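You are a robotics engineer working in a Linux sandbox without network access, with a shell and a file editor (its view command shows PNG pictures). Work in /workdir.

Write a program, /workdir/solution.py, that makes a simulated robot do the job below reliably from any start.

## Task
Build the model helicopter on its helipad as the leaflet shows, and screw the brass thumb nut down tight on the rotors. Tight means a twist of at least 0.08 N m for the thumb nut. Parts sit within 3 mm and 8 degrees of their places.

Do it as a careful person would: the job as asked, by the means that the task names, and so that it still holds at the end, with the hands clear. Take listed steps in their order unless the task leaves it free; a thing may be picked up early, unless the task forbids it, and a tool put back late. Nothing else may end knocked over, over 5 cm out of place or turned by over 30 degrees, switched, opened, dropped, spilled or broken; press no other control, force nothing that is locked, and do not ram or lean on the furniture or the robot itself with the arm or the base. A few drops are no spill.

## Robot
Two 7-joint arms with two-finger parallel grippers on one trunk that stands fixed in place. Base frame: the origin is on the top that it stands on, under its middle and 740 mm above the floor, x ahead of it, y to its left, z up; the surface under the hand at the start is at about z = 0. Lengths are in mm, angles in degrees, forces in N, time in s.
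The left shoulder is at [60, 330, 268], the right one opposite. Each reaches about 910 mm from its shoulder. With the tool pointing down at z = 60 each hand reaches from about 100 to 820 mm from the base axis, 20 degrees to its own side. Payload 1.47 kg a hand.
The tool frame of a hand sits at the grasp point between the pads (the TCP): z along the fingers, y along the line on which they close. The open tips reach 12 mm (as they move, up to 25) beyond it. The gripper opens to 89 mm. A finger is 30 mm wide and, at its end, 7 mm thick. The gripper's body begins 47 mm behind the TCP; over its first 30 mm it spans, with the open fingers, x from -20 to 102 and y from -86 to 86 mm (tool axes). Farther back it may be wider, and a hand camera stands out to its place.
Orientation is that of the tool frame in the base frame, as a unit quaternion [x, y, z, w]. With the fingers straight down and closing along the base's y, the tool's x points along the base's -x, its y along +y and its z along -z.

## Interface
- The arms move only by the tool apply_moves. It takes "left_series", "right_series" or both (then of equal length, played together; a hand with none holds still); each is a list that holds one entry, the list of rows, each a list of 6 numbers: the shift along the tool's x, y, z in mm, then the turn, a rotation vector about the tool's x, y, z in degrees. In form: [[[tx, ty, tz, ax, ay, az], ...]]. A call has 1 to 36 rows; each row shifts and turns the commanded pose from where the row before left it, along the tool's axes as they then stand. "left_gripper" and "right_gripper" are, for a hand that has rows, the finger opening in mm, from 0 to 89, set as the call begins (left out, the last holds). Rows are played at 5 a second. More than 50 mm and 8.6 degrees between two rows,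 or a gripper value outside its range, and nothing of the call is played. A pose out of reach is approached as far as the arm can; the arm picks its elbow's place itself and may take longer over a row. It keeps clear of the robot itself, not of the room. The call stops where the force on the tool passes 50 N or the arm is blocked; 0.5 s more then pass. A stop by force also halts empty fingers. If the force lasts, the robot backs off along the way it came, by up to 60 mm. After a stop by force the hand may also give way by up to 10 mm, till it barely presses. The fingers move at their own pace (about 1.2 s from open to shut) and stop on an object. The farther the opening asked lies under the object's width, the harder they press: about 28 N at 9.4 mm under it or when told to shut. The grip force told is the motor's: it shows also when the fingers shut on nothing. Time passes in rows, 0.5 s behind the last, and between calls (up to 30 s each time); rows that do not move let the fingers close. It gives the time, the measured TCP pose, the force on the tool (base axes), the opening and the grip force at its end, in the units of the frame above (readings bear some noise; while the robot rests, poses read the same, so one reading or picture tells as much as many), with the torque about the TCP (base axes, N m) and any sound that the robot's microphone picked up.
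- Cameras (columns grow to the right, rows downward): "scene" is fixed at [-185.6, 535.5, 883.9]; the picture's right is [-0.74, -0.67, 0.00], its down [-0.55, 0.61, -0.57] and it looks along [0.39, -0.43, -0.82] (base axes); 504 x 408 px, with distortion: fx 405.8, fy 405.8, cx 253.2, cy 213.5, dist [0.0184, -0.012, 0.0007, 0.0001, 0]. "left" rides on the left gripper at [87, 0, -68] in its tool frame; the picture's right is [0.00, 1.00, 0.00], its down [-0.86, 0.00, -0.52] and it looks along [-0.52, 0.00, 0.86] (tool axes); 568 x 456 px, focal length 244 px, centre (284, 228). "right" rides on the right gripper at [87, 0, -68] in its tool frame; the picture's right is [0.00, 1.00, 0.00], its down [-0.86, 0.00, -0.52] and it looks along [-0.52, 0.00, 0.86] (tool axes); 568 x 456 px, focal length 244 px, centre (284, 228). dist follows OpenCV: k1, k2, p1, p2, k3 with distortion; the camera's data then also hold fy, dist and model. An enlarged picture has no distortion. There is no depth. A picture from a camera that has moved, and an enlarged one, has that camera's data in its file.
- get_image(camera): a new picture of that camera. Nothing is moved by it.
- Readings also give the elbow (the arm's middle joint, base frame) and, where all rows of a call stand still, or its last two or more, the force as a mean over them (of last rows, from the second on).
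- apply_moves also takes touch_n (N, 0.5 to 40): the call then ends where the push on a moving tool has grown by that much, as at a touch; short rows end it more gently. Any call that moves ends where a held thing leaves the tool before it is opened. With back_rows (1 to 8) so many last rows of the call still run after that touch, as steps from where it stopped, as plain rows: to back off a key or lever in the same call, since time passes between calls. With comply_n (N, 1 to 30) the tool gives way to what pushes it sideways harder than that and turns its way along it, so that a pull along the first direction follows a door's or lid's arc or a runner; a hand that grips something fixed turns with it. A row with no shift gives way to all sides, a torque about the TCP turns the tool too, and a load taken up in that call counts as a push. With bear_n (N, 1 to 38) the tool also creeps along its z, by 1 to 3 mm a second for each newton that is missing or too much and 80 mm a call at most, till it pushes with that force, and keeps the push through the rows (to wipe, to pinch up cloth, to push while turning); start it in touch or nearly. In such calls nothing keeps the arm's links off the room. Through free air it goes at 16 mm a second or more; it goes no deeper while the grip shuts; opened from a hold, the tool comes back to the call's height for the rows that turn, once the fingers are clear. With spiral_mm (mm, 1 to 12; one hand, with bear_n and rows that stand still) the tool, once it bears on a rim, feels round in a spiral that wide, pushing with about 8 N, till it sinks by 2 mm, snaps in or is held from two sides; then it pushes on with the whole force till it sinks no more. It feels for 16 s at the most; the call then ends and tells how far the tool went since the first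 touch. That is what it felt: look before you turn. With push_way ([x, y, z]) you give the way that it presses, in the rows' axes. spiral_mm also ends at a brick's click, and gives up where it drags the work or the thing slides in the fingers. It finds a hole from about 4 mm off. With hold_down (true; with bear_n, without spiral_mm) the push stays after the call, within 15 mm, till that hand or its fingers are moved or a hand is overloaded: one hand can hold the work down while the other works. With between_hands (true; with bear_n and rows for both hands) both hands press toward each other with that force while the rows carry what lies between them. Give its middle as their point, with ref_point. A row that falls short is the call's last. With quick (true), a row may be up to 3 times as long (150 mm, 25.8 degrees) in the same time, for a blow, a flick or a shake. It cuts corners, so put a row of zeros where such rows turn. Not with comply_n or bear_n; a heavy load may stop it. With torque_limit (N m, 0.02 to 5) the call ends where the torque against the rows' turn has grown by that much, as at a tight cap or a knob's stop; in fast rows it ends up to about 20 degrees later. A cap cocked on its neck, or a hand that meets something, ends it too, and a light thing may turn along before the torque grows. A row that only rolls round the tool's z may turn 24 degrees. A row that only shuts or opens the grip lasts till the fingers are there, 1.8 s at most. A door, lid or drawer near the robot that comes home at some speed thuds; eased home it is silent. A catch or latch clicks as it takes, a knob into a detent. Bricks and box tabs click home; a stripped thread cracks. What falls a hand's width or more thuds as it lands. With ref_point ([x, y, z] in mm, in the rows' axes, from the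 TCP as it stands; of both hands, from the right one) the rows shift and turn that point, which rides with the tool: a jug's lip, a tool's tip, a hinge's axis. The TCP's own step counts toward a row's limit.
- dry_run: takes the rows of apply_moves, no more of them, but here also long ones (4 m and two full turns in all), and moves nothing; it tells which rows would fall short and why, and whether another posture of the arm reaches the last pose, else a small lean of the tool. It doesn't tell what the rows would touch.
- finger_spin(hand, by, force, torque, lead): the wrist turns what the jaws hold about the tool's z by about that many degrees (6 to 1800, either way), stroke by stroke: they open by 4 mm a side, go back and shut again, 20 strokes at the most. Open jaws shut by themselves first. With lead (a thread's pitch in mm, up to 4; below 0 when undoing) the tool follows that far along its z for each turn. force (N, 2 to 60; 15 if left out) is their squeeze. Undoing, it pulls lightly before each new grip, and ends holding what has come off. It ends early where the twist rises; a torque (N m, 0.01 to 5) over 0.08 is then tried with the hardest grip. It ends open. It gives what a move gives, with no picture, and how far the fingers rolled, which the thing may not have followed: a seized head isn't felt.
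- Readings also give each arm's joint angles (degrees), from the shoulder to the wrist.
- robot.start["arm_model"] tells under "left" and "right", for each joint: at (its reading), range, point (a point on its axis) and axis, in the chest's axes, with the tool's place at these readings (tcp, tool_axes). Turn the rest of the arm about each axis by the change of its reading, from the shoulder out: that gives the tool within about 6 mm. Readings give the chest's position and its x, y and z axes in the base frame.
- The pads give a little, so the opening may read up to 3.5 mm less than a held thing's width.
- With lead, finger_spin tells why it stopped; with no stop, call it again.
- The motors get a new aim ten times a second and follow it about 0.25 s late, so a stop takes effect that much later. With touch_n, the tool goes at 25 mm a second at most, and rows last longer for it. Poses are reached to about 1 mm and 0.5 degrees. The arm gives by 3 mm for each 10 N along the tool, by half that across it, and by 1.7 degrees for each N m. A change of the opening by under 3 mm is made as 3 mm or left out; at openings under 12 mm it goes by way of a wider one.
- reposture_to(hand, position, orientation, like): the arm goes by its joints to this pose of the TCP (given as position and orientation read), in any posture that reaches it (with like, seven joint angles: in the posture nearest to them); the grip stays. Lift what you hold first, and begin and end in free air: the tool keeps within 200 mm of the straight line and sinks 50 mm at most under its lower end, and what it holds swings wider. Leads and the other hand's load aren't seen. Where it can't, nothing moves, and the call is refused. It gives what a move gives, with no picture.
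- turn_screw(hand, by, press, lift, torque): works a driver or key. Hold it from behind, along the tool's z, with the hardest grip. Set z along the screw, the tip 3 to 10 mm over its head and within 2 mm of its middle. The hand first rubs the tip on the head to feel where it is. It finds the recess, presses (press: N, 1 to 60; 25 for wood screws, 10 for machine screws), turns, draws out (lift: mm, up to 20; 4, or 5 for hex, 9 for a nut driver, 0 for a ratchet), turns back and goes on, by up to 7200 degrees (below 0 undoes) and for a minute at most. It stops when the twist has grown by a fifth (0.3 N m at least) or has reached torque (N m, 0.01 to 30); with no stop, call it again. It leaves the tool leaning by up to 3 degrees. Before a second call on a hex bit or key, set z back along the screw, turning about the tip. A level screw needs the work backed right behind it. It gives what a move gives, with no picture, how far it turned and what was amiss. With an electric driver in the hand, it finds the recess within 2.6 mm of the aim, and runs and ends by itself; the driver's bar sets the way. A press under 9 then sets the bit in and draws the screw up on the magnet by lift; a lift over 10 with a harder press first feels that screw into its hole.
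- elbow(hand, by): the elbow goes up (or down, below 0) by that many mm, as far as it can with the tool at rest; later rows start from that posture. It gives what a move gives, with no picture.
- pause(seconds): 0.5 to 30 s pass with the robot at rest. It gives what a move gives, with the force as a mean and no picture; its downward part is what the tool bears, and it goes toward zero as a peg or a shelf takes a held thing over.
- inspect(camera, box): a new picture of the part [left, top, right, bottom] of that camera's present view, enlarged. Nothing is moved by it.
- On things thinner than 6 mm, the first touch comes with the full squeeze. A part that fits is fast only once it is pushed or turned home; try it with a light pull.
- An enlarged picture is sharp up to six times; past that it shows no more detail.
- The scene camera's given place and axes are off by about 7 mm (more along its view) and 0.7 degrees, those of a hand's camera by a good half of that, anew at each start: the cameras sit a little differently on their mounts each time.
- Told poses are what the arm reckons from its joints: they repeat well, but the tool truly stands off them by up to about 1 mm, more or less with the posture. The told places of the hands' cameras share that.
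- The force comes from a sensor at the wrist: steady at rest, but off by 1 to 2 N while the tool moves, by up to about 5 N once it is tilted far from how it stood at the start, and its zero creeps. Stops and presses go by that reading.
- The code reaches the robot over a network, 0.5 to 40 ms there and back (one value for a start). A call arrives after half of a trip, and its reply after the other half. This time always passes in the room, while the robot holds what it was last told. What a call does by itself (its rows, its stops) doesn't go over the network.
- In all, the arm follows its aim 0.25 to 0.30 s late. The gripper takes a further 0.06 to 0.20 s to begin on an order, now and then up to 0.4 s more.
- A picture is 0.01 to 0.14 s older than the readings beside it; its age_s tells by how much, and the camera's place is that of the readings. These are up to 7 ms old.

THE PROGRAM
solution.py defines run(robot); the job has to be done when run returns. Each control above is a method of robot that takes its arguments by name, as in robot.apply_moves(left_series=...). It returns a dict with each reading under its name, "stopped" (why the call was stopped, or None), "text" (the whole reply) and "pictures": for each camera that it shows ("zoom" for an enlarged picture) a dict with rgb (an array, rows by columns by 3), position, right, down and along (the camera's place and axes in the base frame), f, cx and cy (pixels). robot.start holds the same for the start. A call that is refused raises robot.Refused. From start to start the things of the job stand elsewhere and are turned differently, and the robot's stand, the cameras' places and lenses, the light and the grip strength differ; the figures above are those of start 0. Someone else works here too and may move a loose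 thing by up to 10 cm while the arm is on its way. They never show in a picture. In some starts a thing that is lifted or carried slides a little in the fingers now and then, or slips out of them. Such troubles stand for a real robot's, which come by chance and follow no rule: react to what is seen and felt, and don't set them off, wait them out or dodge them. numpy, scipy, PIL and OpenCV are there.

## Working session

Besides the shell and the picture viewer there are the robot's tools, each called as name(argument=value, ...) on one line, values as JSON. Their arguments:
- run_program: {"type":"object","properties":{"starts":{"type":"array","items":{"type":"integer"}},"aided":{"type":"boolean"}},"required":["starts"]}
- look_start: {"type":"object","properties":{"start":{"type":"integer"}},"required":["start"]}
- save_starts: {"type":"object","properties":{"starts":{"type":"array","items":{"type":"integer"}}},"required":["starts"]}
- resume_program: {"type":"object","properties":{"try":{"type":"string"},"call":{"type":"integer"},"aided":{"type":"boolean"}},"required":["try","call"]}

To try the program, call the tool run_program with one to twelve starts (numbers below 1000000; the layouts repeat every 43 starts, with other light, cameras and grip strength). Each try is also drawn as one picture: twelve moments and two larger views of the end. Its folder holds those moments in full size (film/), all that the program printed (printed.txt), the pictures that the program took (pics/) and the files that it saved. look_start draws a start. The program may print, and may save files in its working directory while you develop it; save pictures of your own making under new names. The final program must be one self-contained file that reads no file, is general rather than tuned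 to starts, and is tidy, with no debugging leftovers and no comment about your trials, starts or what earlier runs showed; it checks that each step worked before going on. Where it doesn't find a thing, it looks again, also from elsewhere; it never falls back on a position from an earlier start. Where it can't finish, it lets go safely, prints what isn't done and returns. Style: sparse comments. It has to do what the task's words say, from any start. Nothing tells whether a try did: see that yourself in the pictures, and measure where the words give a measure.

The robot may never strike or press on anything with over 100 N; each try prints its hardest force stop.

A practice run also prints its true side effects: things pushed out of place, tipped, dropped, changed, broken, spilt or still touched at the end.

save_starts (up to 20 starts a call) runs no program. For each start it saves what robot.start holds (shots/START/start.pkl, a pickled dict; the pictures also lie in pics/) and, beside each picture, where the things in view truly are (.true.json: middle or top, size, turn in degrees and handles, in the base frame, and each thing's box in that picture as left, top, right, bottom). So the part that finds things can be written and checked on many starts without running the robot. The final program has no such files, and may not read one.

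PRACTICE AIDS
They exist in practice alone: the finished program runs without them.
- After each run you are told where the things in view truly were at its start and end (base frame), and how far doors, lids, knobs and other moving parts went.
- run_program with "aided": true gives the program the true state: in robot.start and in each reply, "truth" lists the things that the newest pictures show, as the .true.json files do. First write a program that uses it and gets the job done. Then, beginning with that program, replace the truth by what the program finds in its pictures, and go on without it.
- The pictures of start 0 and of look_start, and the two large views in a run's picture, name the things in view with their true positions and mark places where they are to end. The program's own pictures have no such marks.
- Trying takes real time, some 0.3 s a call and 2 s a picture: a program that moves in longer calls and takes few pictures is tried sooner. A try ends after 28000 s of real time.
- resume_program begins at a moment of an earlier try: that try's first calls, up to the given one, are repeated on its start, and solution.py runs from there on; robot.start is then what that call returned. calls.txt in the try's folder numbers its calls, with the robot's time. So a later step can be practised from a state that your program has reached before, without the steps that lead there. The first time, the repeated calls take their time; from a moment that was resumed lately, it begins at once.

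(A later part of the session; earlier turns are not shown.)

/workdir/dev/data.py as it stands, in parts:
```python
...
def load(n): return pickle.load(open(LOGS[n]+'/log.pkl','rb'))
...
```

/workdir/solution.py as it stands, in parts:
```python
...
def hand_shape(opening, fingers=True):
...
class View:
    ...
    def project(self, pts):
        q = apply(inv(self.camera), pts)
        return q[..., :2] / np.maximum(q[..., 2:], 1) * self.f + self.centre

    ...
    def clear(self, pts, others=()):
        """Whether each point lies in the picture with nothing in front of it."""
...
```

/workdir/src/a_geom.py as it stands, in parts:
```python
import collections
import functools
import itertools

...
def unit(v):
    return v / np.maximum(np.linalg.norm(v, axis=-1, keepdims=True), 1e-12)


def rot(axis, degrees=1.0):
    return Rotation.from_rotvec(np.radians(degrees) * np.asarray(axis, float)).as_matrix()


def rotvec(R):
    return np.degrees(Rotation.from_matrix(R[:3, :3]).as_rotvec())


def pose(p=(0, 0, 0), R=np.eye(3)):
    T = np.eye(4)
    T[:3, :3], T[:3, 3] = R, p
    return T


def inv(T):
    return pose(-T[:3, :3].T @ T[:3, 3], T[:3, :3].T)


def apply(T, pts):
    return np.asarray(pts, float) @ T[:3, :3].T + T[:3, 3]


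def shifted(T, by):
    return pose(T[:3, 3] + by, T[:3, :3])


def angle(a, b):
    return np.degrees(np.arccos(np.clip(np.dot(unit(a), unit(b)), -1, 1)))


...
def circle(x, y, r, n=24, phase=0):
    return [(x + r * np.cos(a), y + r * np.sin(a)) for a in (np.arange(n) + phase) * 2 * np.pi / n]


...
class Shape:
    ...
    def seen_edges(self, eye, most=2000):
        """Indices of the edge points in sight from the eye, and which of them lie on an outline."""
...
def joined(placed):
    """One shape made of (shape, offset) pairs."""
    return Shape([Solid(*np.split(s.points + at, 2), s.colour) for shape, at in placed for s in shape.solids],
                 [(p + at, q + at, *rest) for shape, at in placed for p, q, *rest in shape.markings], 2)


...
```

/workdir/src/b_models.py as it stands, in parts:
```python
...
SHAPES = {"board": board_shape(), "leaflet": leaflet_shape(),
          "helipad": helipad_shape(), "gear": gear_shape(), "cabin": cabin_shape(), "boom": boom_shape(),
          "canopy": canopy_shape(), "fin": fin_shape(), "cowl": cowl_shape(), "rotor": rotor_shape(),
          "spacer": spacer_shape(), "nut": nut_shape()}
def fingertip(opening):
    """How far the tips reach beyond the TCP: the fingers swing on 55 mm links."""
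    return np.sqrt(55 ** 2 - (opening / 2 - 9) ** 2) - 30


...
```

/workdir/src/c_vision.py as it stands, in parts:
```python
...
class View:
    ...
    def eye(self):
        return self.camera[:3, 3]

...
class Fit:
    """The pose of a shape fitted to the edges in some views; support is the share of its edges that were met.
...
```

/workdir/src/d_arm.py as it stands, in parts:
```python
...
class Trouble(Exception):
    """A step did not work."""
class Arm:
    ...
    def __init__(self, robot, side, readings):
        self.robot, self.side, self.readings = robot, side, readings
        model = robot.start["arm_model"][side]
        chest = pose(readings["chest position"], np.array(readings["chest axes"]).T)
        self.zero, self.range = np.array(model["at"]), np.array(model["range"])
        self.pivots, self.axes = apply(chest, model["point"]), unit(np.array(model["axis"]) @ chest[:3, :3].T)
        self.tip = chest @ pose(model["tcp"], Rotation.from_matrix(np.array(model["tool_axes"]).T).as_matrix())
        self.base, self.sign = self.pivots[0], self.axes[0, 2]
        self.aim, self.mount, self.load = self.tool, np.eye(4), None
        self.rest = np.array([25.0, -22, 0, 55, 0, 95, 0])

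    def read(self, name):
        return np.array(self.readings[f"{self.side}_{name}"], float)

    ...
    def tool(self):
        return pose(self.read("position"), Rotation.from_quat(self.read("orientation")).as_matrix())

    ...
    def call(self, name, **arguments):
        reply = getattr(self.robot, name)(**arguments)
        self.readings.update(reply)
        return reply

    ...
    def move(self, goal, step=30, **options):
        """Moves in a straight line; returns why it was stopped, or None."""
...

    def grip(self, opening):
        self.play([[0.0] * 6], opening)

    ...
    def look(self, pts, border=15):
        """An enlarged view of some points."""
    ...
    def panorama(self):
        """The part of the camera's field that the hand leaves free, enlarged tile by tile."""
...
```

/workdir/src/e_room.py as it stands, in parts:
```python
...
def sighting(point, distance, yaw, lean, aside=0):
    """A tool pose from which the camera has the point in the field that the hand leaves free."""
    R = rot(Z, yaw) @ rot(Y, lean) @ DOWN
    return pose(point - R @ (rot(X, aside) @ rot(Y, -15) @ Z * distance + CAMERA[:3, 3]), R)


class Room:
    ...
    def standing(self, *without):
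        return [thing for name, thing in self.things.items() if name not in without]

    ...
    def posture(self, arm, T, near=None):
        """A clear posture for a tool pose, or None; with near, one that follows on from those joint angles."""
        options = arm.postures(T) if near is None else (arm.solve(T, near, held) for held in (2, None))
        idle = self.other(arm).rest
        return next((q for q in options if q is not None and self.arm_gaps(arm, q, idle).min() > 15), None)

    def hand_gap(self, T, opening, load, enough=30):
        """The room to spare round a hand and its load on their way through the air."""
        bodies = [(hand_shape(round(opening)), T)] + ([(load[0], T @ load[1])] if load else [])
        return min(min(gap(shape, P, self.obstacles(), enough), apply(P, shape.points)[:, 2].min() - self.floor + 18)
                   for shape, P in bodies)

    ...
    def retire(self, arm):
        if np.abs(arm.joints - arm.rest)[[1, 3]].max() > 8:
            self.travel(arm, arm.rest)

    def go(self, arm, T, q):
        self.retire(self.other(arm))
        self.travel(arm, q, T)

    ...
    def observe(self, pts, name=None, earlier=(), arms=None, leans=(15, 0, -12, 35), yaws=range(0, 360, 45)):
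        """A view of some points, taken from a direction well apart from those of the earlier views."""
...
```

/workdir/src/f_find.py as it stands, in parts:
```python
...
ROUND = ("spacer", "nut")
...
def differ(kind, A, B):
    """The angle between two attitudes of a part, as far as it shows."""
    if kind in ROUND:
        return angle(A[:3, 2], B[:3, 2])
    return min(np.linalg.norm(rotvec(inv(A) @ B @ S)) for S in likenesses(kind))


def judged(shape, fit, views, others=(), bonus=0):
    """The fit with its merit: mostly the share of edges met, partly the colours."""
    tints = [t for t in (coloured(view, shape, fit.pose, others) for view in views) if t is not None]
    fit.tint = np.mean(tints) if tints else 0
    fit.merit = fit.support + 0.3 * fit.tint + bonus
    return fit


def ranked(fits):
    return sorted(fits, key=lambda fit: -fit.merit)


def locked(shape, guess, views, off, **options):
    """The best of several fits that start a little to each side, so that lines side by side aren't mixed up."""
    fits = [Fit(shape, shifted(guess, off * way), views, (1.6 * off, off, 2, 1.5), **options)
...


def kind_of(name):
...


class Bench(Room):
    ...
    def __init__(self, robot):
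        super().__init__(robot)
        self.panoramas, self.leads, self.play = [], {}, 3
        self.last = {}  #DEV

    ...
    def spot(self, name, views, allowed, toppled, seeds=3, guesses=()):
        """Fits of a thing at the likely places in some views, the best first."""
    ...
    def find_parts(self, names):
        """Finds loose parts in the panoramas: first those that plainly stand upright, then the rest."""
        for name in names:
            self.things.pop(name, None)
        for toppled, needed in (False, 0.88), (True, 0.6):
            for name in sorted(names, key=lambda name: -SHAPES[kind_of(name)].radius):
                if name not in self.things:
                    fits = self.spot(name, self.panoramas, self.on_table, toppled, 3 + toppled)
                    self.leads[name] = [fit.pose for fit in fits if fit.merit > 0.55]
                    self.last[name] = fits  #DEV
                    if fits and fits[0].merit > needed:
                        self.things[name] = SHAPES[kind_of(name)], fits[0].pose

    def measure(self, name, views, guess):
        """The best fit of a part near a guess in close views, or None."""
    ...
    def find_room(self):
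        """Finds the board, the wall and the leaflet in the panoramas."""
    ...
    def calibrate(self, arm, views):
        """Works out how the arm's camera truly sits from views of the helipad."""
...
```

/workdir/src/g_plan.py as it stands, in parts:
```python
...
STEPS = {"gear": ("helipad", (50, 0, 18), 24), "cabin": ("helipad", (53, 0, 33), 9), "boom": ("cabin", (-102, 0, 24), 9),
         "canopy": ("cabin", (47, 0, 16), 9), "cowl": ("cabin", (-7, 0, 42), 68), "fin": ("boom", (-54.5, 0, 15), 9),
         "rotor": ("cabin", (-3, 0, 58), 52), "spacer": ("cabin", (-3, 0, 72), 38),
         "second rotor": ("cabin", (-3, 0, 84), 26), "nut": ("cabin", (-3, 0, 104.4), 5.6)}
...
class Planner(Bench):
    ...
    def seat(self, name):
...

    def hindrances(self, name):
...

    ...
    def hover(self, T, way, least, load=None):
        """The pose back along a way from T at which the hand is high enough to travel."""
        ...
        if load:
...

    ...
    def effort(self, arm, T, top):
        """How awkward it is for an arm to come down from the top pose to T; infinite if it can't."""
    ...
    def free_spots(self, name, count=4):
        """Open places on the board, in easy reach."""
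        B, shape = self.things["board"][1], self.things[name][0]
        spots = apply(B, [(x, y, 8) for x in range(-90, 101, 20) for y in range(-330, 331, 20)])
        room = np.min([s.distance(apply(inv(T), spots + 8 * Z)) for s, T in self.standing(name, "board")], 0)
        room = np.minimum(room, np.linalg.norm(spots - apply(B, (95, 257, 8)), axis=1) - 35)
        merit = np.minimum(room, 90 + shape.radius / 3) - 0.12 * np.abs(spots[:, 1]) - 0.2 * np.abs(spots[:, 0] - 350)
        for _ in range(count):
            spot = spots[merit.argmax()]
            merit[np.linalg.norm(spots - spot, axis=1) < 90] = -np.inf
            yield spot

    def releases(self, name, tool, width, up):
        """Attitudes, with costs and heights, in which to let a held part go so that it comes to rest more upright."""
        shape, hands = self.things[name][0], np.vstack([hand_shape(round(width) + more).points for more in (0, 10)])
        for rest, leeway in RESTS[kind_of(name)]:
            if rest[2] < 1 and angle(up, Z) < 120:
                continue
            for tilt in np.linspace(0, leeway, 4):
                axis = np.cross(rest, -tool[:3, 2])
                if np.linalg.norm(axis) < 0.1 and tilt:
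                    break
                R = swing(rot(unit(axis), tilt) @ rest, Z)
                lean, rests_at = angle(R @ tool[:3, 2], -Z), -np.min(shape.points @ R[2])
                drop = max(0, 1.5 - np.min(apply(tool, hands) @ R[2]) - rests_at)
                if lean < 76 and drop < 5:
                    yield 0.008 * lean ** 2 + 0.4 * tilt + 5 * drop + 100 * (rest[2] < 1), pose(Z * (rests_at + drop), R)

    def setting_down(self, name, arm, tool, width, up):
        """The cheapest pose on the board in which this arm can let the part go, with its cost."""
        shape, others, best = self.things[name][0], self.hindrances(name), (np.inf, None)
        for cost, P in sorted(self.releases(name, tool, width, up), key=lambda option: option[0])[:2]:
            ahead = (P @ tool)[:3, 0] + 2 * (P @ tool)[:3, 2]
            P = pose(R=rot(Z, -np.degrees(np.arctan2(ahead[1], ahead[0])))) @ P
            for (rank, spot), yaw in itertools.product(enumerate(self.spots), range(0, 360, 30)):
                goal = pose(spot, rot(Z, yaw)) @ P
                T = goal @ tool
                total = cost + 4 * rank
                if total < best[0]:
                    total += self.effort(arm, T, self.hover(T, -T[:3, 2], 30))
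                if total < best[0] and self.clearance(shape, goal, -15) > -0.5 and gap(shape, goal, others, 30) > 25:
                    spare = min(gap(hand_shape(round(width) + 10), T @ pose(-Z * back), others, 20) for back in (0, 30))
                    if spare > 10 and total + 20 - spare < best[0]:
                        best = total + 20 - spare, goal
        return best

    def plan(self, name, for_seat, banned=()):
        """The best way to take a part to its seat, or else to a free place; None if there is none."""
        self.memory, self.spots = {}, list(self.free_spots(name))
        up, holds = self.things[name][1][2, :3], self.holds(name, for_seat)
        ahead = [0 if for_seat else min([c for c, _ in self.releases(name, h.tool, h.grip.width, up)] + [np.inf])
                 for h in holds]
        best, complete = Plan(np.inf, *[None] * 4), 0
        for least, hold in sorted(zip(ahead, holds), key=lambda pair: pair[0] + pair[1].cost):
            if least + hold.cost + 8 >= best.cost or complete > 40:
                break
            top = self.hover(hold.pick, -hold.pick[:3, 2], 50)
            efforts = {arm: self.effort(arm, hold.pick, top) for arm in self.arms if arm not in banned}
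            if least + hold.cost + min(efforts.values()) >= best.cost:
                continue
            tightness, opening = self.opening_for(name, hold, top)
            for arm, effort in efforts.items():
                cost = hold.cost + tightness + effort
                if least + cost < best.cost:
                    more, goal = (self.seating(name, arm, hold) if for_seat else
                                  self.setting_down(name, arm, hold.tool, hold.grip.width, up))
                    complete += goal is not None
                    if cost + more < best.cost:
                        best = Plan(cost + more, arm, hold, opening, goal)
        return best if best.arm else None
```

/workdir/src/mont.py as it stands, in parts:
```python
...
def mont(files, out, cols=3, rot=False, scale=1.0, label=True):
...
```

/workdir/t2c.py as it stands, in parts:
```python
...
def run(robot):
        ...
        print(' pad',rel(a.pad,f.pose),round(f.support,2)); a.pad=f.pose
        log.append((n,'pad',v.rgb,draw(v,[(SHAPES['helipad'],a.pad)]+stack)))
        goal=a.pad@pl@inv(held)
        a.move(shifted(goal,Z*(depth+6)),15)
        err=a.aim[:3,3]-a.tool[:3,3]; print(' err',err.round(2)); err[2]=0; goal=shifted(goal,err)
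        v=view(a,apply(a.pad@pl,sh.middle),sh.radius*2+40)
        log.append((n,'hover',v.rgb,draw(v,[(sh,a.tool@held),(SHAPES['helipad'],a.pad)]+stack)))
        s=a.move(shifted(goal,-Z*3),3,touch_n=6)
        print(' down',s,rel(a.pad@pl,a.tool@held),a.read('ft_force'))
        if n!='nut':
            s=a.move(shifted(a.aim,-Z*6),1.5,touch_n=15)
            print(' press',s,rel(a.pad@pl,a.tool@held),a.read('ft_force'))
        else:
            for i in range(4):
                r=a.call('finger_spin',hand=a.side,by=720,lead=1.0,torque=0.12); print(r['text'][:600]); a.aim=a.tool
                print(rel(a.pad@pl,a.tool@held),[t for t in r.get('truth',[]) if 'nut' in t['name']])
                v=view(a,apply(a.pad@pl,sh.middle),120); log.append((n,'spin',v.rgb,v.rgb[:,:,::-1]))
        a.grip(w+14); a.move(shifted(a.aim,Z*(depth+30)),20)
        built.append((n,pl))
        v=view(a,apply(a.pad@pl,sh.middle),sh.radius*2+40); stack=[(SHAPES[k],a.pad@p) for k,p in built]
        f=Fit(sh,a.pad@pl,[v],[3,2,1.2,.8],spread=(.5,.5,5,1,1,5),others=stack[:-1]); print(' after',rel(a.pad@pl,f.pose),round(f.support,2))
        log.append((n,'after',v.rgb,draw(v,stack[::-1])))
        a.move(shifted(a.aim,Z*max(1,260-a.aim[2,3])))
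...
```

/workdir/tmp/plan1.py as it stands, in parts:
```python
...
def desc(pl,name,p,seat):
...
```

```bash
cd /workdir && cat > src/h_job.py <<'E'
from g_plan import *

RIGID = ("helipad", "gear", "cabin", "canopy", "cowl")
SURVEYS = ((320, 170, 0), (270, 280, 50), (330, 90, -45))
CALIBRATION = (((180,), (0,)), ((45, 90), (30,)), ((270, 315), (30,)), ((135, 225), (-15,)))
# Shifts along and across the hand, and turns, that are tried when a part doesn't go on.
PROBES = ((0, 0, 0), (0, 0, 0), (1.5, 0, 0), (-1.5, 0, 0), (0, 1.3, 0), (0, -1.3, 0), (3, 0, 0), (-3, 0, 0))
TIGHT, NUT_HOME = 0.12, 98


class Missed(Trouble):
    """A part is not where it was thought to be."""


def on_helipad(name):
    return np.zeros(3) if name == "helipad" else on_helipad(STEPS[name][0]) + STEPS[name][1]


@functools.lru_cache(maxsize=None)
def assembly(names):
    return joined([(SHAPES[name], on_helipad(name)) for name in names])


def hand_axes(T):
    """Level axes along and across the jaws, and the upright."""
    y = unit(T[:3, 1] * (1, 1, 0))
    return np.c_[np.cross(y, Z), y, Z]


class Job(Planner):
    """Builds the helicopter step by step."""

    def __init__(self, robot):
        super().__init__(robot)
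        self.built, self.doubtful, self.surveys = ["helipad"], set(), 0

    def points(self, name):
        shape, T = self.things[name]
        return apply(T, shape.points)

    def put(self, name, T):
        self.things[name] = SHAPES[kind_of(name)], T

    def survey(self):
        """Takes panoramas of the table, from other places each time."""
        x, y, yaw = SURVEYS[self.surveys % len(SURVEYS)]
        self.panoramas, self.surveys = [], self.surveys + 1
        for arm in self.arms:
            side = np.sign(arm.base[1])
            options = (sighting(np.array([x, side * y, 0]), 470, side * yaw * share, 15) for share in (1, 0.5, 0))
            for T in options:
                q = self.posture(arm, T)
                if q is not None and self.hand_gap(T, 89, None) > 15:
                    self.go(arm, T, q)
                    arm.grip(89)
                    self.panoramas.append(arm.panorama())
                    break

    def find_helipad(self):
        fits = self.spot("helipad", self.panoramas, self.on_table, False)
        if not fits or fits[0].merit < 0.4:
            raise Trouble("the helipad isn't in sight")
        self.move_helipad(fits[0].pose)

    def move_helipad(self, T):
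        change = T @ inv(self.things["helipad"][1]) if len(self.built) > 1 else None
        for name in self.built[1:]:
            self.put(name, change @ self.things[name][1])
        self.put("helipad", T)

    def search(self):
        """Finds the loose parts in the panoramas."""
        loose = [name for name in STEPS if name not in self.built]
        self.find_parts(loose)
        self.doubtful = {name for name in loose if self.merits.get(name, 0) < 0.95}

    def prepare(self):
        """Finds everything and works out how the cameras sit."""
        self.things.setdefault("leaflet", (SHAPES["leaflet"], pose((435, 0, 0))))  # keeps the hands off the far side
        self.survey()
        self.find_room()
        self.find_helipad()
        for arm in self.arms[::-1]:
            views = []
            for yaws, leans in CALIBRATION:
                with contextlib.suppress(Trouble):
                    views.append(self.observe(self.points("helipad"), "helipad", (), [arm], leans, yaws))
            self.calibrate(arm, views)
        for view in self.panoramas:
            view.camera = view.told @ min(self.arms, key=lambda arm: abs(arm.base[1] - view.eye[1])).mount
        self.play = 0.5
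        self.find_room()
        self.search()

    def close_views(self, pts, name):
        views = [self.observe(pts, name)]
        with contextlib.suppress(Trouble):
            views.append(self.observe(pts, name, views))
        return views

    def examine(self, name, guess):
        """Looks closely for a part near a guess; tells whether it is there."""
        self.things.pop(name, None)
        views = self.close_views(apply(guess, SHAPES[kind_of(name)].points), name)
        fit = self.measure(name, views, guess)
        note(self, "examine", name, (self.last[name] or [None])[0], views)  #DEV
        if fit:
            self.put(name, fit.pose)
            self.doubtful.discard(name)
        return fit is not None

    def locate(self, name):
        """Makes sure of where a part lies, searching the table anew if it is gone."""
        if name in self.things:
            T = self.things[name][1]
            plain = name not in self.doubtful and T[2, 2] > 0.9999
            if plain or self.examine(name, T):
                return
        for _ in SURVEYS:
            self.survey()
            self.search()
            leads = [self.things[name][1]] if name in self.things else []
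            for T in self.leads[name]:
                if all(np.linalg.norm((T - other)[:3, 3]) > 40 for other in leads):
                    leads.append(T)
            if any(self.examine(name, T) for T in leads[:3]):
                return
        raise Trouble(f"the {name} is nowhere to be seen")

    def follow(self, name, arm):
        """Corrects a part's place by a look from where the hand is."""
        shape, T = self.things[name]
        view, others = arm.look(self.points(name)), self.standing(name, "board")
        fits = [judged(shape, Fit(shape, T, [view], reaches, (4, 4, 0.02, 0.02, 0.02, 5), others=others), [view], others)
                for reaches in ((6, 4, 2.5, 1.5, 1), (3, 2, 1.5, 1))]
        fit = ranked(fits)[0]
        note(self, "follow", name, fit, [view], T)  #DEV
        if fit.seen > 10:
            if fit.merit < 0.6:
                raise Missed(f"the {name} has moved")
            self.put(name, fit.pose)

    def guarded(self, arm, T, step=10):
        stopped = arm.move(T, step, touch_n=5)
        if stopped:
            raise Trouble(f"the {arm.side} hand met something")

    def settle(self, arm, T):
        """Moves to a pose and takes up what the arm falls short by."""
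        self.guarded(arm, T)
        error = T[:3, 3] - arm.tool[:3, 3]
        if np.linalg.norm(error) > 3:
            raise Trouble(f"the {arm.side} arm doesn't get there")
        return error

    def approach(self, arm, T, top):
        """Travels to the top pose in a posture from which the arm can go on down to T."""
        low = self.posture(arm, T)
        q = self.posture(arm, top) if low is None else self.posture(arm, top, low)
        if q is None:
            raise Trouble(f"the {arm.side} arm has no posture for that")
        self.go(arm, top, q)

    def rise(self, arm):
        T = self.hover(arm.aim, Z, 5, arm.load)
        arm.move(T, 15)

    def pick(self, name, plan):
        arm, hold, shape = plan.arm, plan.hold, self.things[name][0]
        on_part = inv(self.things[name][1]) @ hold.pick
        self.approach(arm, hold.pick, self.hover(hold.pick, -hold.pick[:3, 2], 50))
        arm.grip(plan.opening)
        if arm.falls_short([hold.pick @ pose(-50 * Z), hold.pick]):
            self.refused.append((arm, hold.pick))
            raise Trouble(f"the {arm.side} arm can't take the {name} that way")
        self.follow(name, arm)
        in_hand = apply(inv(on_part), shape.probes)
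        between = in_hand[np.all(np.abs(in_hand[:, :2]) < (22, plan.opening / 2 + 14), 1)]
        back = np.clip(fingertip(plan.opening) - between[:, 2].min() + 5, 10, 30)
        self.guarded(arm, self.things[name][1] @ on_part @ pose(-50 * Z))
        self.guarded(arm, self.things[name][1] @ on_part @ pose(-back * Z))
        self.follow(name, arm)
        T = self.things[name][1] @ on_part
        error = self.settle(arm, T @ pose(-6 * Z))
        arm.move(shifted(T, error), 3, touch_n=3)
        off = apply(inv(T), arm.tool[:3, 3])
        if abs(off[2]) > 3:
            raise Trouble(f"the fingers don't get round the {name}")
        arm.grip(max(0, hold.grip.width - 14))
        say("grip", name, off.round(1), arm.width, hold.grip.width)  #DEV
        if not -5.5 < arm.width - hold.grip.width < 3:
            raise Missed(f"the {name} isn't in the fingers as meant")
        arm.load, arm.span = (shape, pose(-off * (1, 0, 1)) @ inv(hold.tool)), arm.width
        del self.things[name]
        fit = self.held_fit(arm, self.held_view(arm), arm.tool @ arm.load[1], (2, 0.7, 0.25, 1, 0.7, 4), (4, 3, 2, 1.2, 0.8))
        note(self, "gripped", name, fit, [fit.edges[0].view], arm.tool @ arm.load[1], arm)  #DEV
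        arm.load = shape, inv(arm.tool) @ fit.pose
        self.rise(arm)

    def held_view(self, arm):
        pts = apply(arm.load[1], arm.load[0].probes)
        return arm.look(apply(arm.tool, pts[np.linalg.norm(pts - 20 * Z, axis=1) < 55]), 12)

    def held_fit(self, arm, view, guess, spread, reaches):
        shape, grasp = arm.load[0], apply(inv(arm.load[1]), 20 * Z)
        return judged(shape, Fit(shape, guess, [view], reaches, spread, hand_axes(arm.tool), pivot=grasp), [view])

    def check_hold(self, name, arm):
        """Looks whether the part still sits in the fingers as it did; tells whether it has slid."""
        if arm.width < arm.span - 4:
            raise Missed(f"the {name} has slipped out")
        view, T, axes = self.held_view(arm), arm.tool @ arm.load[1], hand_axes(arm.tool)
        fit = same = self.held_fit(arm, view, T, (1, 0.5, 0.1, 0.3, 0.3, 1), (1.5, 1, 0.8))
        grasp = apply(arm.tool, 20 * Z)
        for along, down, turn in ((0, 0, 0), (0, 4, 0), (0, 9, 0), (4, 2, 0), (-4, 2, 0), (0, 2, 12), (0, 2, -12)):
            guess = pose(grasp + axes @ (along, 0, -down), rot(axes[:, 1], turn)) @ pose(-grasp) @ T
            other = self.held_fit(arm, view, guess, (4, 0.7, 4, 1, 8, 2), (4, 3, 2, 1.2, 0.8, 0.8))
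            if other.support > max(fit.support, same.support + 0.07):
                fit = other
        note(self, "held" if fit is same else "SLID %.2f" % same.support, name, fit, [view], T, arm)  #DEV
        if fit.merit < 0.45:
            raise Missed(f"the {name} isn't seen in the fingers")
        arm.load = arm.load[0], inv(arm.tool) @ fit.pose
        return fit is not same

    def check_helipad(self, arm, views, name):
        """Adds a view of the model and corrects its place, as that view has it."""
        middle = self.seat(name)[:3, 3]
        view = arm.look(middle + np.array([X, -X, Y, -Y]) * 60 + Z * STEPS[name][2] / 2, 10)
        if arm.load:
            view.blockers.append((arm.load[0], arm.tool @ arm.load[1]))
        views.append(view)
        self.fit_helipad(views, name)

    def fit_helipad(self, views, name):
        rigid = tuple(part for part in self.built if part in RIGID)
        shape, T, others = assembly(rigid), self.things["helipad"][1], self.standing("board", *rigid)
        options = dict(spread=(5, 5, 0.7, 0.4, 0.4, 3), others=others, pivot=on_helipad(name))
        fit = Fit(shape, T, views, (2, 1.5, 1, 0.8), **options)
        if min(fit.supports, default=0) < 0.55:
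            fit = max(fit, locked(shape, T, views[-1:], 4, **options), key=lambda fit: fit.supports[-1:])
        note(self, "pad", shape, fit, views[-1:], T)  #DEV
        if fit.supports[-1:] < [0.35]:
            raise Trouble("the helipad has moved")
        self.move_helipad(shifted(fit.pose, -fit.offsets[-1]))
        if STEPS[name][0] == "boom":
            shape, T = self.things["boom"]
            fit = Fit(shape, T, views[-1:], (4, 2.5, 1.5, 1, 0.8), (0.4, 0.4, 0.1, 0.3, 0.3, 3),
                      others=self.standing("board", "boom"), pivot=np.array([50, 0, 0]))
            note(self, "boom", "boom", fit, views[-1:], T)  #DEV
            self.put("boom", fit.pose)

    def lower(self, arm, goal, up):
        """Feels its way down toward a goal; returns how far above it the hand stops."""
        left = (arm.tool - goal)[:3, 3] @ up
        for _ in range(3):
            aim, before = arm.aim, left
            arm.move(shifted(aim, -up * (left + 4)), 3, touch_n=6)
            left = (arm.tool - goal)[:3, 3] @ up
            say("  lower %.1f" % left, arm.read("ft_force"), (arm.tool - goal)[:3, 3].round(1), arm.readings["stopped"])  #DEV
            if left < 1.2 or before - left < 1 or left > self.depth - 3:
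                break
        return left

    def mount(self, name, arm, symmetry):
        """Sets the held part on its pins or on the mast."""
        def goal():
            return self.seat(name) @ symmetry @ inv(arm.load[1])

        depth, views = STEPS[name][2], []
        self.depth = depth
        up = self.seat(name)[:3, 2]
        self.approach(arm, goal(), self.hover(goal(), up, depth + 60, arm.load))
        self.check_hold(name, arm)
        self.check_helipad(arm, views, name)
        if name in ROUND:
            symmetry = pose(R=rot(Z, -rotvec(inv(self.seat(name) @ symmetry) @ arm.tool @ arm.load[1])[2] * -1)) @ symmetry
        for attempt, (along, across, turn) in enumerate(PROBES):
            if attempt < 2:
                self.guarded(arm, shifted(goal(), up * (depth + 8)))
                self.check_hold(name, arm)
                self.check_helipad(arm, views, name)
            T = shifted(goal(), hand_axes(arm.tool) @ (along, across, 0))
            error = self.settle(arm, shifted(T, up * (depth + 3)))
            arm.aim = shifted(arm.aim, 0 * X)
            if np.linalg.norm(error[:2]) > 0.3:
                self.guarded(arm, shifted(T, up * (depth + 2) + error * (1, 1, 0)), 3)
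            say(" try", attempt, error.round(1), (T - arm.tool)[:2, 3].round(1))  #DEV
            left = self.lower(arm, T, up)
            if left < min(2.5, depth - 3):
                break
            arm.move(shifted(arm.aim, up * (depth + 4 - left)), 5)
        else:
            raise Trouble(f"the {name} doesn't go on")
        self.put(name, self.seat(name) @ symmetry)
        self.built.append(name)
        self.let_go(arm, 9)
        if name != "nut":
            self.withdraw(arm)

    def let_go(self, arm, by):
        arm.grip(arm.width + by + 1)
        arm.load = None

    def withdraw(self, arm):
        """Draws the open hand back along its fingers, then up."""
        arm.move(arm.aim @ pose(-35 * Z), 8)
        arm.move(self.hover(arm.aim, Z, 35), 20)

    def put_down(self, name, arm, up):
        """Sets the held part on a free place of the board."""
        shape, width = arm.load[0], arm.width + 2
        self.memory, self.spots = {}, list(self.free_spots(name))
        _, place = self.setting_down(name, arm, inv(arm.load[1]), width, up)
        if place is None:
            raise Trouble(f"no place to set the {name} down")
        T = place @ inv(arm.load[1])
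        self.approach(arm, T, self.hover(T, Z, 30, arm.load))
        self.guarded(arm, shifted(T, Z * 25))
        arm.move(shifted(T, -Z * 4), 3, touch_n=3)
        arm.move(shifted(arm.aim, Z * 0.7))
        self.put(name, arm.tool @ arm.load[1])
        self.doubtful.add(name)
        self.let_go(arm, 12)
        self.withdraw(arm)

    def sits(self, name, views):
        """Whether the views show the part on its seat."""
        shape, T = self.things[name]
        others = self.standing(name, "board")
        fit = Fit(shape, T, views, (3, 2, 1.2, 0.8), (0.5, 0.5, 3, 1, 1, 4), others=others, pivot=np.zeros(3))
        off = inv(T) @ fit.pose
        note(self, "sits", name, judged(shape, fit, views, others), views, T)  #DEV
        if fit.support > 0.4 and np.linalg.norm(off[:3, 3]) < 2 and differ(kind_of(name), T, fit.pose) < 5:
            self.put(name, T @ pose(R=rot(Z, rotvec(off)[2])))
            return True
        return False

    def verify(self, name, arm):
        self.built.remove(name)
        views = [arm.look(self.points(name), 35)]
        if not self.sits(name, views):
            views = self.close_views(self.points(name), name)
            self.fit_helipad(views, name)
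            self.put(name, self.seat(name))
            if not self.sits(name, views):
                raise Missed(f"the {name} doesn't sit")
        self.built.append(name)

    def screw(self, arm):
        """Runs the nut down the mast and tightens it."""
        for _ in range(8):
            reply = arm.call("finger_spin", hand=arm.side, by=720, lead=1.0, torque=TIGHT)
            arm.aim = arm.tool
            say(reply["text"][:420], (inv(self.things["cabin"][1]) @ arm.tool)[:3, 3].round(1))  #DEV
            if reply["stopped"]:
                break

    def choose(self, name, moved):
        """The plan for a part, and whether it leads to the seat rather than to a better place to take it from."""
        direct = self.plan(name, True)
        if direct and (moved or direct.cost < 75):
            return direct, True
        aside = self.plan(name, False)
        if direct and not (aside and aside.cost + 40 < direct.cost):
            return direct, True
        if not aside:
            raise Trouble(f"no way to take hold of the {name}")
        return aside, False

    def recover(self, name):
        """Brings the hands back to free air, empty."""
        for arm in self.arms:
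            arm.aim = arm.tool
            if arm.load and arm.width > arm.span - 4:
                self.rise(arm)
                self.put_down(name, arm, Z)
            elif self.hover(arm.aim, Z, 0)[2, 3] > arm.aim[2, 3] + 5:
                self.let_go(arm, 8)
                self.withdraw(arm)
            arm.load = None
        self.doubtful.add(name)

    def add(self, name):
        moved, self.refused = False, []
        for _ in range(8):
            try:
                self.locate(name)
                up = self.things[name][1][2, :3]
                plan, for_seat = self.choose(name, moved)
                say("==", name, desc(self, name, plan, for_seat), self.arms[0].readings["clock"])  #DEV
                self.pick(name, plan)
                if not for_seat:
                    self.put_down(name, plan.arm, up)
                    moved = True
                    continue
                self.mount(name, plan.arm, plan.goal)
                if name == "nut":
                    self.screw(plan.arm)
                    self.withdraw(plan.arm)
                else:
                    self.verify(name, plan.arm)
                return
            except Trouble as trouble:
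                print(f"{trouble}; trying again")
                self.recover(name)
        raise Trouble(f"the {name} could not be put on")

    def run(self):
        self.prepare()
        checkpoint(self)  #DEV
        for name in STEPS:
            self.add(name)
            if name == "cabin":
                self.floor = 62
            checkpoint(self)  #DEV
        for arm in self.arms:
            self.retire(arm)


def run(robot):
    job = Job(robot)
    try:
        job.run()
    except Trouble as trouble:
        print(f"Not finished: {trouble}")
E
cat dev/viz.py build.py
```

```text
def draw(v,items,others=()):
    im=np.ascontiguousarray((255*(v.rgb[:,:,::-1]/255.)**.6).astype(np.uint8))
    for (sh,T),col in zip(items,[(255,0,255),(0,255,255),(0,0,255),(255,255,0)]*9):
        k,_=sh.seen_edges(apply(inv(T),v.eye)); p=apply(T,sh.at[k]); p=p[v.clear(p,[o for o in list(items)+list(others) if o[0] is not sh])]
        for u in v.project(p): cv2.circle(im,tuple(int(x) for x in np.round(u*8)),7,col,-1,cv2.LINE_AA,3)
    return im
import sys,re
out=[]
for f in [a for a in sys.argv[1:] if a[0]!='-']:
    s=open(f).read()
    s=re.sub(r'^from [a-z]_\w+ import \*\n','',s,flags=re.M)
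    s=re.sub(r'^.*#DEV\n','',s,flags=re.M) if '--final' in sys.argv else s
    out.append(s.strip('\n')+'\n')
open('/workdir/solution.py','w').write('\n\n'.join(out))
```

```bash
cd /workdir && df -h . | tail -1; du -sh runs; head -12 runs/024_start1/calls.txt | cut -c1-200; cat runs/024_start1/pics/005_zoom.json | head -c 900; ls runs/024_start1/pics | wc -l
```

```text
/dev/vda        252G  2.4G   79G   3% /
878M	runs
1 2.2 s reposture_to
2 4.2 s reposture_to
3 5.7 s reposture_to
4 5.7 s inspect
5 5.8 s inspect
6 5.8 s inspect
7 5.8 s inspect
8 5.9 s inspect
9 5.9 s inspect
10 6.0 s get_image
11 9.8 s reposture_to
12 13.7 s reposture_to
{"position": [319.7, 169.6, 469.2], "right": [0.0025, 1.0, -0.0005], "down": [0.9607, -0.0022, 0.2775], "along": [0.2775, -0.0011, -0.9607], "f": 714.2, "cx": 830.2, "cy": 666.5, "age_s": 0.042}92
```

```bash
cd /workdir && cat > dev/debug.py <<'E'
import pickle, os, time
np.set_printoptions(precision=1, suppress=True, linewidth=200)
LOG = open("log.txt", "w"); NOTES = [0]
def say(*a): print(*a, file=LOG, flush=True)
def overlay(v, items, others=()):
    im = np.ascontiguousarray((255*(v.rgb[:, :, ::-1]/255.)**.65).astype(np.uint8))
    for (sh, T), col in zip(items, [(255, 0, 255), (0, 255, 255)]):
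        k, _ = sh.seen_edges(apply(inv(T), v.eye)); p = apply(T, sh.at[k]); p = p[v.clear(p, others)]
        for u in v.project(p): cv2.circle(im, tuple(int(x) for x in np.round(u*8)), 6, col, -1, cv2.LINE_AA, 3)
    return im
def note(job, tag, name, fit, views, before=None, arm=None):
    NOTES[0] += 1; n = NOTES[0]
    sh = SHAPES[kind_of(name)] if isinstance(name, str) else name; label = name if isinstance(name, str) else ""
    s = f"#{n} {tag} {label}"
    if fit is not None:
        s += f" s{fit.support:.2f} c{getattr(fit,'tint',0):.2f} n{fit.seen:.0f}"
        if len(fit.supports) > 1: s += f" {np.round(fit.supports, 2).tolist()}"
        if before is not None:
            A = hand_axes(arm.tool) if arm else np.eye(3); piv = apply(inv(before), apply(arm.tool, 20*Z)) if arm else sh.middle if label else on_helipad("cowl")
            s += f" d{(apply(fit.pose, piv)-apply(before, piv))@A} r{rotvec(fit.pose[:3,:3]@before[:3,:3].T)@A}"
        else: s += f" at {apply(fit.pose, sh.middle)} tilt {angle(fit.pose[:3,2], Z):.0f}"
    say(s)
    os.makedirs("n", exist_ok=True)
    for i, v in enumerate(views):
        im = overlay(v, [(sh, fit.pose)] if fit is not None else [])
        cv2.putText(im, f"{n} {tag} {label}", (4, 18), 0, .6, (0, 255, 255), 2); cv2.imwrite(f"n/{n:03d}_{i}.jpg", im)
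    key = lambda shape: next((k for k, x in SHAPES.items() if x is shape), None)
    vs = [dict(png=cv2.imencode(".png", v.rgb)[1], f=v.f, c=v.centre, told=v.told, camera=v.camera,
               blockers=[(key(b) or next(w for w in range(90) if hand_shape(w) is b), T) for b, T in v.blockers]) for v in views]
    pickle.dump(dict(tag=tag, name=label, pose=None if fit is None else fit.pose, before=before, views=vs, built=list(job.built),
                     things={k: T for k, (_, T) in job.things.items()}, tool=arm and arm.tool, wall=job.wall), open(f"n/{n:03d}.pkl", "wb"))
def desc(pl, name, p, seat):
    h = p.hold; T = (pl.seat(name)@p.goal if seat else p.goal)@h.tool; tip = h.tool[:3, :3].T@(apply(h.tool, [0, 0, fingertip(h.grip.width)])-h.grip.middle)
    return f"{'seat' if seat else 'ASIDE'} {p.arm.side[0]} c{p.cost:.0f}/{h.cost:.0f} w{h.grip.width:.0f}+{p.opening-round(h.grip.width)} lean {angle(h.pick[:3,2],-Z):.0f}>{angle(T[:3,2],-Z):.0f} s{tip[0]:.0f} d{tip[2]:.1f} at {pl.things[name][1][:3,3]}"
def checkpoint(job):
    state = dict(things={k: T for k, (_, T) in job.things.items()}, mounts=[a.mount for a in job.arms], clock=job.arms[0].readings["clock"],
                 **{k: getattr(job, k) for k in ("built", "doubtful", "surveys", "wall", "floor", "play", "leads", "merits")})
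    pickle.dump(state, open(f"cp_{job.built[-1].replace(' ', '_')}.pkl", "wb"))
    say("checkpoint", job.built[-1], state["clock"], "cpu %.0f" % time.process_time())
def restore(job):
    if job.arms[0].readings["clock"] < 1: return False
    state = pickle.load(open(open("/workdir/dev/resume.txt").read().strip(), "rb"))
    for k, T in state.pop("things").items(): job.put(k, T)
    for a, m in zip(job.arms, state.pop("mounts")): a.mount = m
    job.__dict__.update(state); return True
E
cat > dev/res.py <<'E'
import sys,pickle,glob
run=glob.glob(f'/workdir/runs/{sys.argv[1]}*')[0]; p=f'{run}/cp_{sys.argv[2]}.pkl'; c=pickle.load(open(p,'rb'))['clock']
open('/workdir/dev/resume.txt','w').write(p)
rows=[l.split() for l in open(run+'/calls.txt') if l[0].isdigit()]
print(run,c,[r[:4] for r in rows if abs(float(r[1])-c)<.3])
E
cat > dev/mn.py <<'E'
import sys,glob,cv2
sys.path.insert(0,'/workdir/src')
from mont import mont
run=glob.glob(f'/workdir/runs/{sys.argv[1]}*')[0]; ims=[]
for a in sys.argv[2:]:
    lo,_,hi=a.partition('-')
    for n in range(int(lo),int(hi or lo)+1): ims+=[cv2.imread(f) for f in sorted(glob.glob(f'{run}/n/{n:03d}_*.jpg'))]
k=1 if len(ims)<=6 else .75
mont([cv2.resize(i,None,fx=k,fy=k,interpolation=cv2.INTER_AREA) for i in ims],'/workdir/tmp/a.png',3 if len(ims)<=6 else 4)
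E
cat > mk.sh <<'E'
#!/bin/sh
cd /workdir
if [ "$1" = final ]; then python build.py src/[a-h]_*.py --final; else python build.py src/[a-g]_*.py dev/debug.py src/h_job.py; fi
python -m py_compile solution.py && rm -rf __pycache__
E
chmod +x mk.sh
python - <<'E'
def sub(f,a,b,n=1):
    s=open(f).read(); assert s.count(a)>=1,(f,a); open(f,'w').write(s.replace(a,b))
sub('src/a_geom.py',"import collections\n","import collections\nimport contextlib\n")
sub('src/d_arm.py','''    def grip(self, opening):''','''    def falls_short(self, goals):
        """Whether the robot would refuse to go through these poses."""
        steps = [inv(a) @ b for a, b in zip([self.aim] + goals, goals)]
        reply = self.robot.dry_run(**{f"{self.side}_series": [[[*T[:3, 3], *rotvec(T)] for T in steps]]})
        return "would fall short" in reply["text"]

    def grip(self, opening):''')
sub('src/d_arm.py',"[[*T[:3, 3], *rotvec(T)] for T in steps]","[np.r_[T[:3, 3], rotvec(T)].tolist() for T in steps]")
sub('src/d_arm.py',"self.aim, self.mount, self.load = self.tool, np.eye(4), None","self.aim, self.mount, self.load, self.span = self.tool, np.eye(4), None, 0")
sub('src/f_find.py',"self.panoramas, self.leads, self.play = [], {}, 3","self.panoramas, self.leads, self.merits, self.play = [], {}, {}, 3")
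sub('src/f_find.py',"""                        self.things[name] = SHAPES[kind_of(name)], fits[0].pose
""","""                        self.things[name], self.merits[name] = (SHAPES[kind_of(name)], fits[0].pose), fits[0].merit
""")
sub('src/g_plan.py','B, shape = self.things["board"][1], self.things[name][0]','B, shape = self.things["board"][1], SHAPES[kind_of(name)]')
sub('src/g_plan.py','shape, hands = self.things[name][0], np.vstack','shape, hands = SHAPES[kind_of(name)], np.vstack')
sub('src/g_plan.py','shape, others, best = self.things[name][0], self.hindrances(name)','shape, others, best = SHAPES[kind_of(name)], self.hindrances(name)')
sub('src/g_plan.py','def plan(self, name, for_seat, banned=()):','def plan(self, name, for_seat, refused=()):')
sub('src/g_plan.py','''            efforts = {arm: self.effort(arm, hold.pick, top) for arm in self.arms if arm not in banned}
''','''            barred = [arm for arm, T in refused if np.linalg.norm(rotvec(inv(T) @ hold.pick)) < 15]
            efforts = {arm: np.inf if arm in barred else self.effort(arm, hold.pick, top) for arm in self.arms}
''')
sub('src/h_job.py','''        if name in ROUND:
            symmetry = pose(R=rot(Z, -rotvec(inv(self.seat(name) @ symmetry) @ arm.tool @ arm.load[1])[2] * -1)) @ symmetry
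''','')
sub('src/h_job.py','''            arm.aim = shifted(arm.aim, 0 * X)
''','')
sub('src/h_job.py','self.plan(name, True)','self.plan(name, True, self.refused)')
sub('src/h_job.py','self.plan(name, False)','self.plan(name, False, self.refused)')
sub('src/h_job.py','''        self.prepare()
        checkpoint(self)  #DEV
        for name in STEPS:
''','''        if not restore(self): self.prepare(); checkpoint(self)  #DEV
        for name in STEPS:
            if name in self.built: continue  #DEV
''')
sub('src/h_job.py','''        self.find_room()
        self.search()
''','''        self.find_room()
        self.search()
        say({k: round(v, 2) for k, v in self.merits.items()}, [(a.mount[:3, 3], rotvec(a.mount) * 10) for a in self.arms])  #DEV
''')
E
./mk.sh && wc solution.py
```

```text
 1768 11694 91278 solution.py
```

run_program(starts=[1], aided=true)

```text
start 1: the program ran to its end; ended at 856 s after 591 calls; force stops 0; side effects: none; picture: runs/026_start1/film.png
truly, at the start (base frame, mm): helipad middle [217.0, 5.0, 37.0], turned -90.0 degrees; landing gear middle [334.0, 117.0, 16.0], turned -136.0 degrees; cabin middle [265.0, 307.0, 63.0], turned -90.0 degrees; canopy middle [228.0, -342.0, 21.0], turned -113.0 degrees; tail boom middle [352.0, 297.0, 20.0], turned 86.0 degrees; tail fin middle [270.0, -395.0, 17.0], turned -12.0 degrees; engine cowl middle [281.0, -185.0, 16.0], turned -104.0 degrees; rotor middle [420.0, 55.0, 15.0], turned -84.0 degrees; rotor middle [350.0, -235.0, 15.0], turned -90.0 degrees; rotor spacer middle [183.0, 319.0, 14.0], turned 176.0 degrees; thumb nut middle [287.0, -287.0, 15.0], turned 158.0 degrees; helicopter leaflet middle [555.0, 5.0, 133.0], turned -90.0 degrees; helicopter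 project board middle [285.0, 5.0, 6.0], turned -90.0 degrees
truly, at the end (base frame, mm): helipad middle [217.0, 5.0, 37.0], turned -90.0 degrees; landing gear middle [217.0, -45.0, 34.0], turned 90.0 degrees; cabin middle [217.0, -48.0, 96.0], turned -89.0 degrees; canopy middle [218.0, -95.0, 70.0], turned -89.0 degrees; tail boom middle [217.0, 54.0, 77.0], turned -91.0 degrees; tail fin middle [219.0, 108.0, 97.0], turned -91.0 degrees; engine cowl middle [217.0, -41.0, 91.0], turned -89.0 degrees; rotor middle [217.0, -45.0, 132.0], turned -88.0 degrees; rotor middle [217.0, -46.0, 106.0], turned 91.0 degrees; rotor spacer middle [217.0, -46.0, 119.0], turned -149.0 degrees; thumb nut middle [217.0, -45.0, 146.0], turned 106.0 degrees
the boom has slipped out; trying again
the left arm was stopped: stopped (left hand): the held thing left the tool; the commanded pose is now the measured one; trying again
the left hand met something; trying again
the canopy has slipped out; trying again
the left arm was stopped: stopped (left hand): the held thing left the tool; the commanded pose is now the measured one; trying again
```

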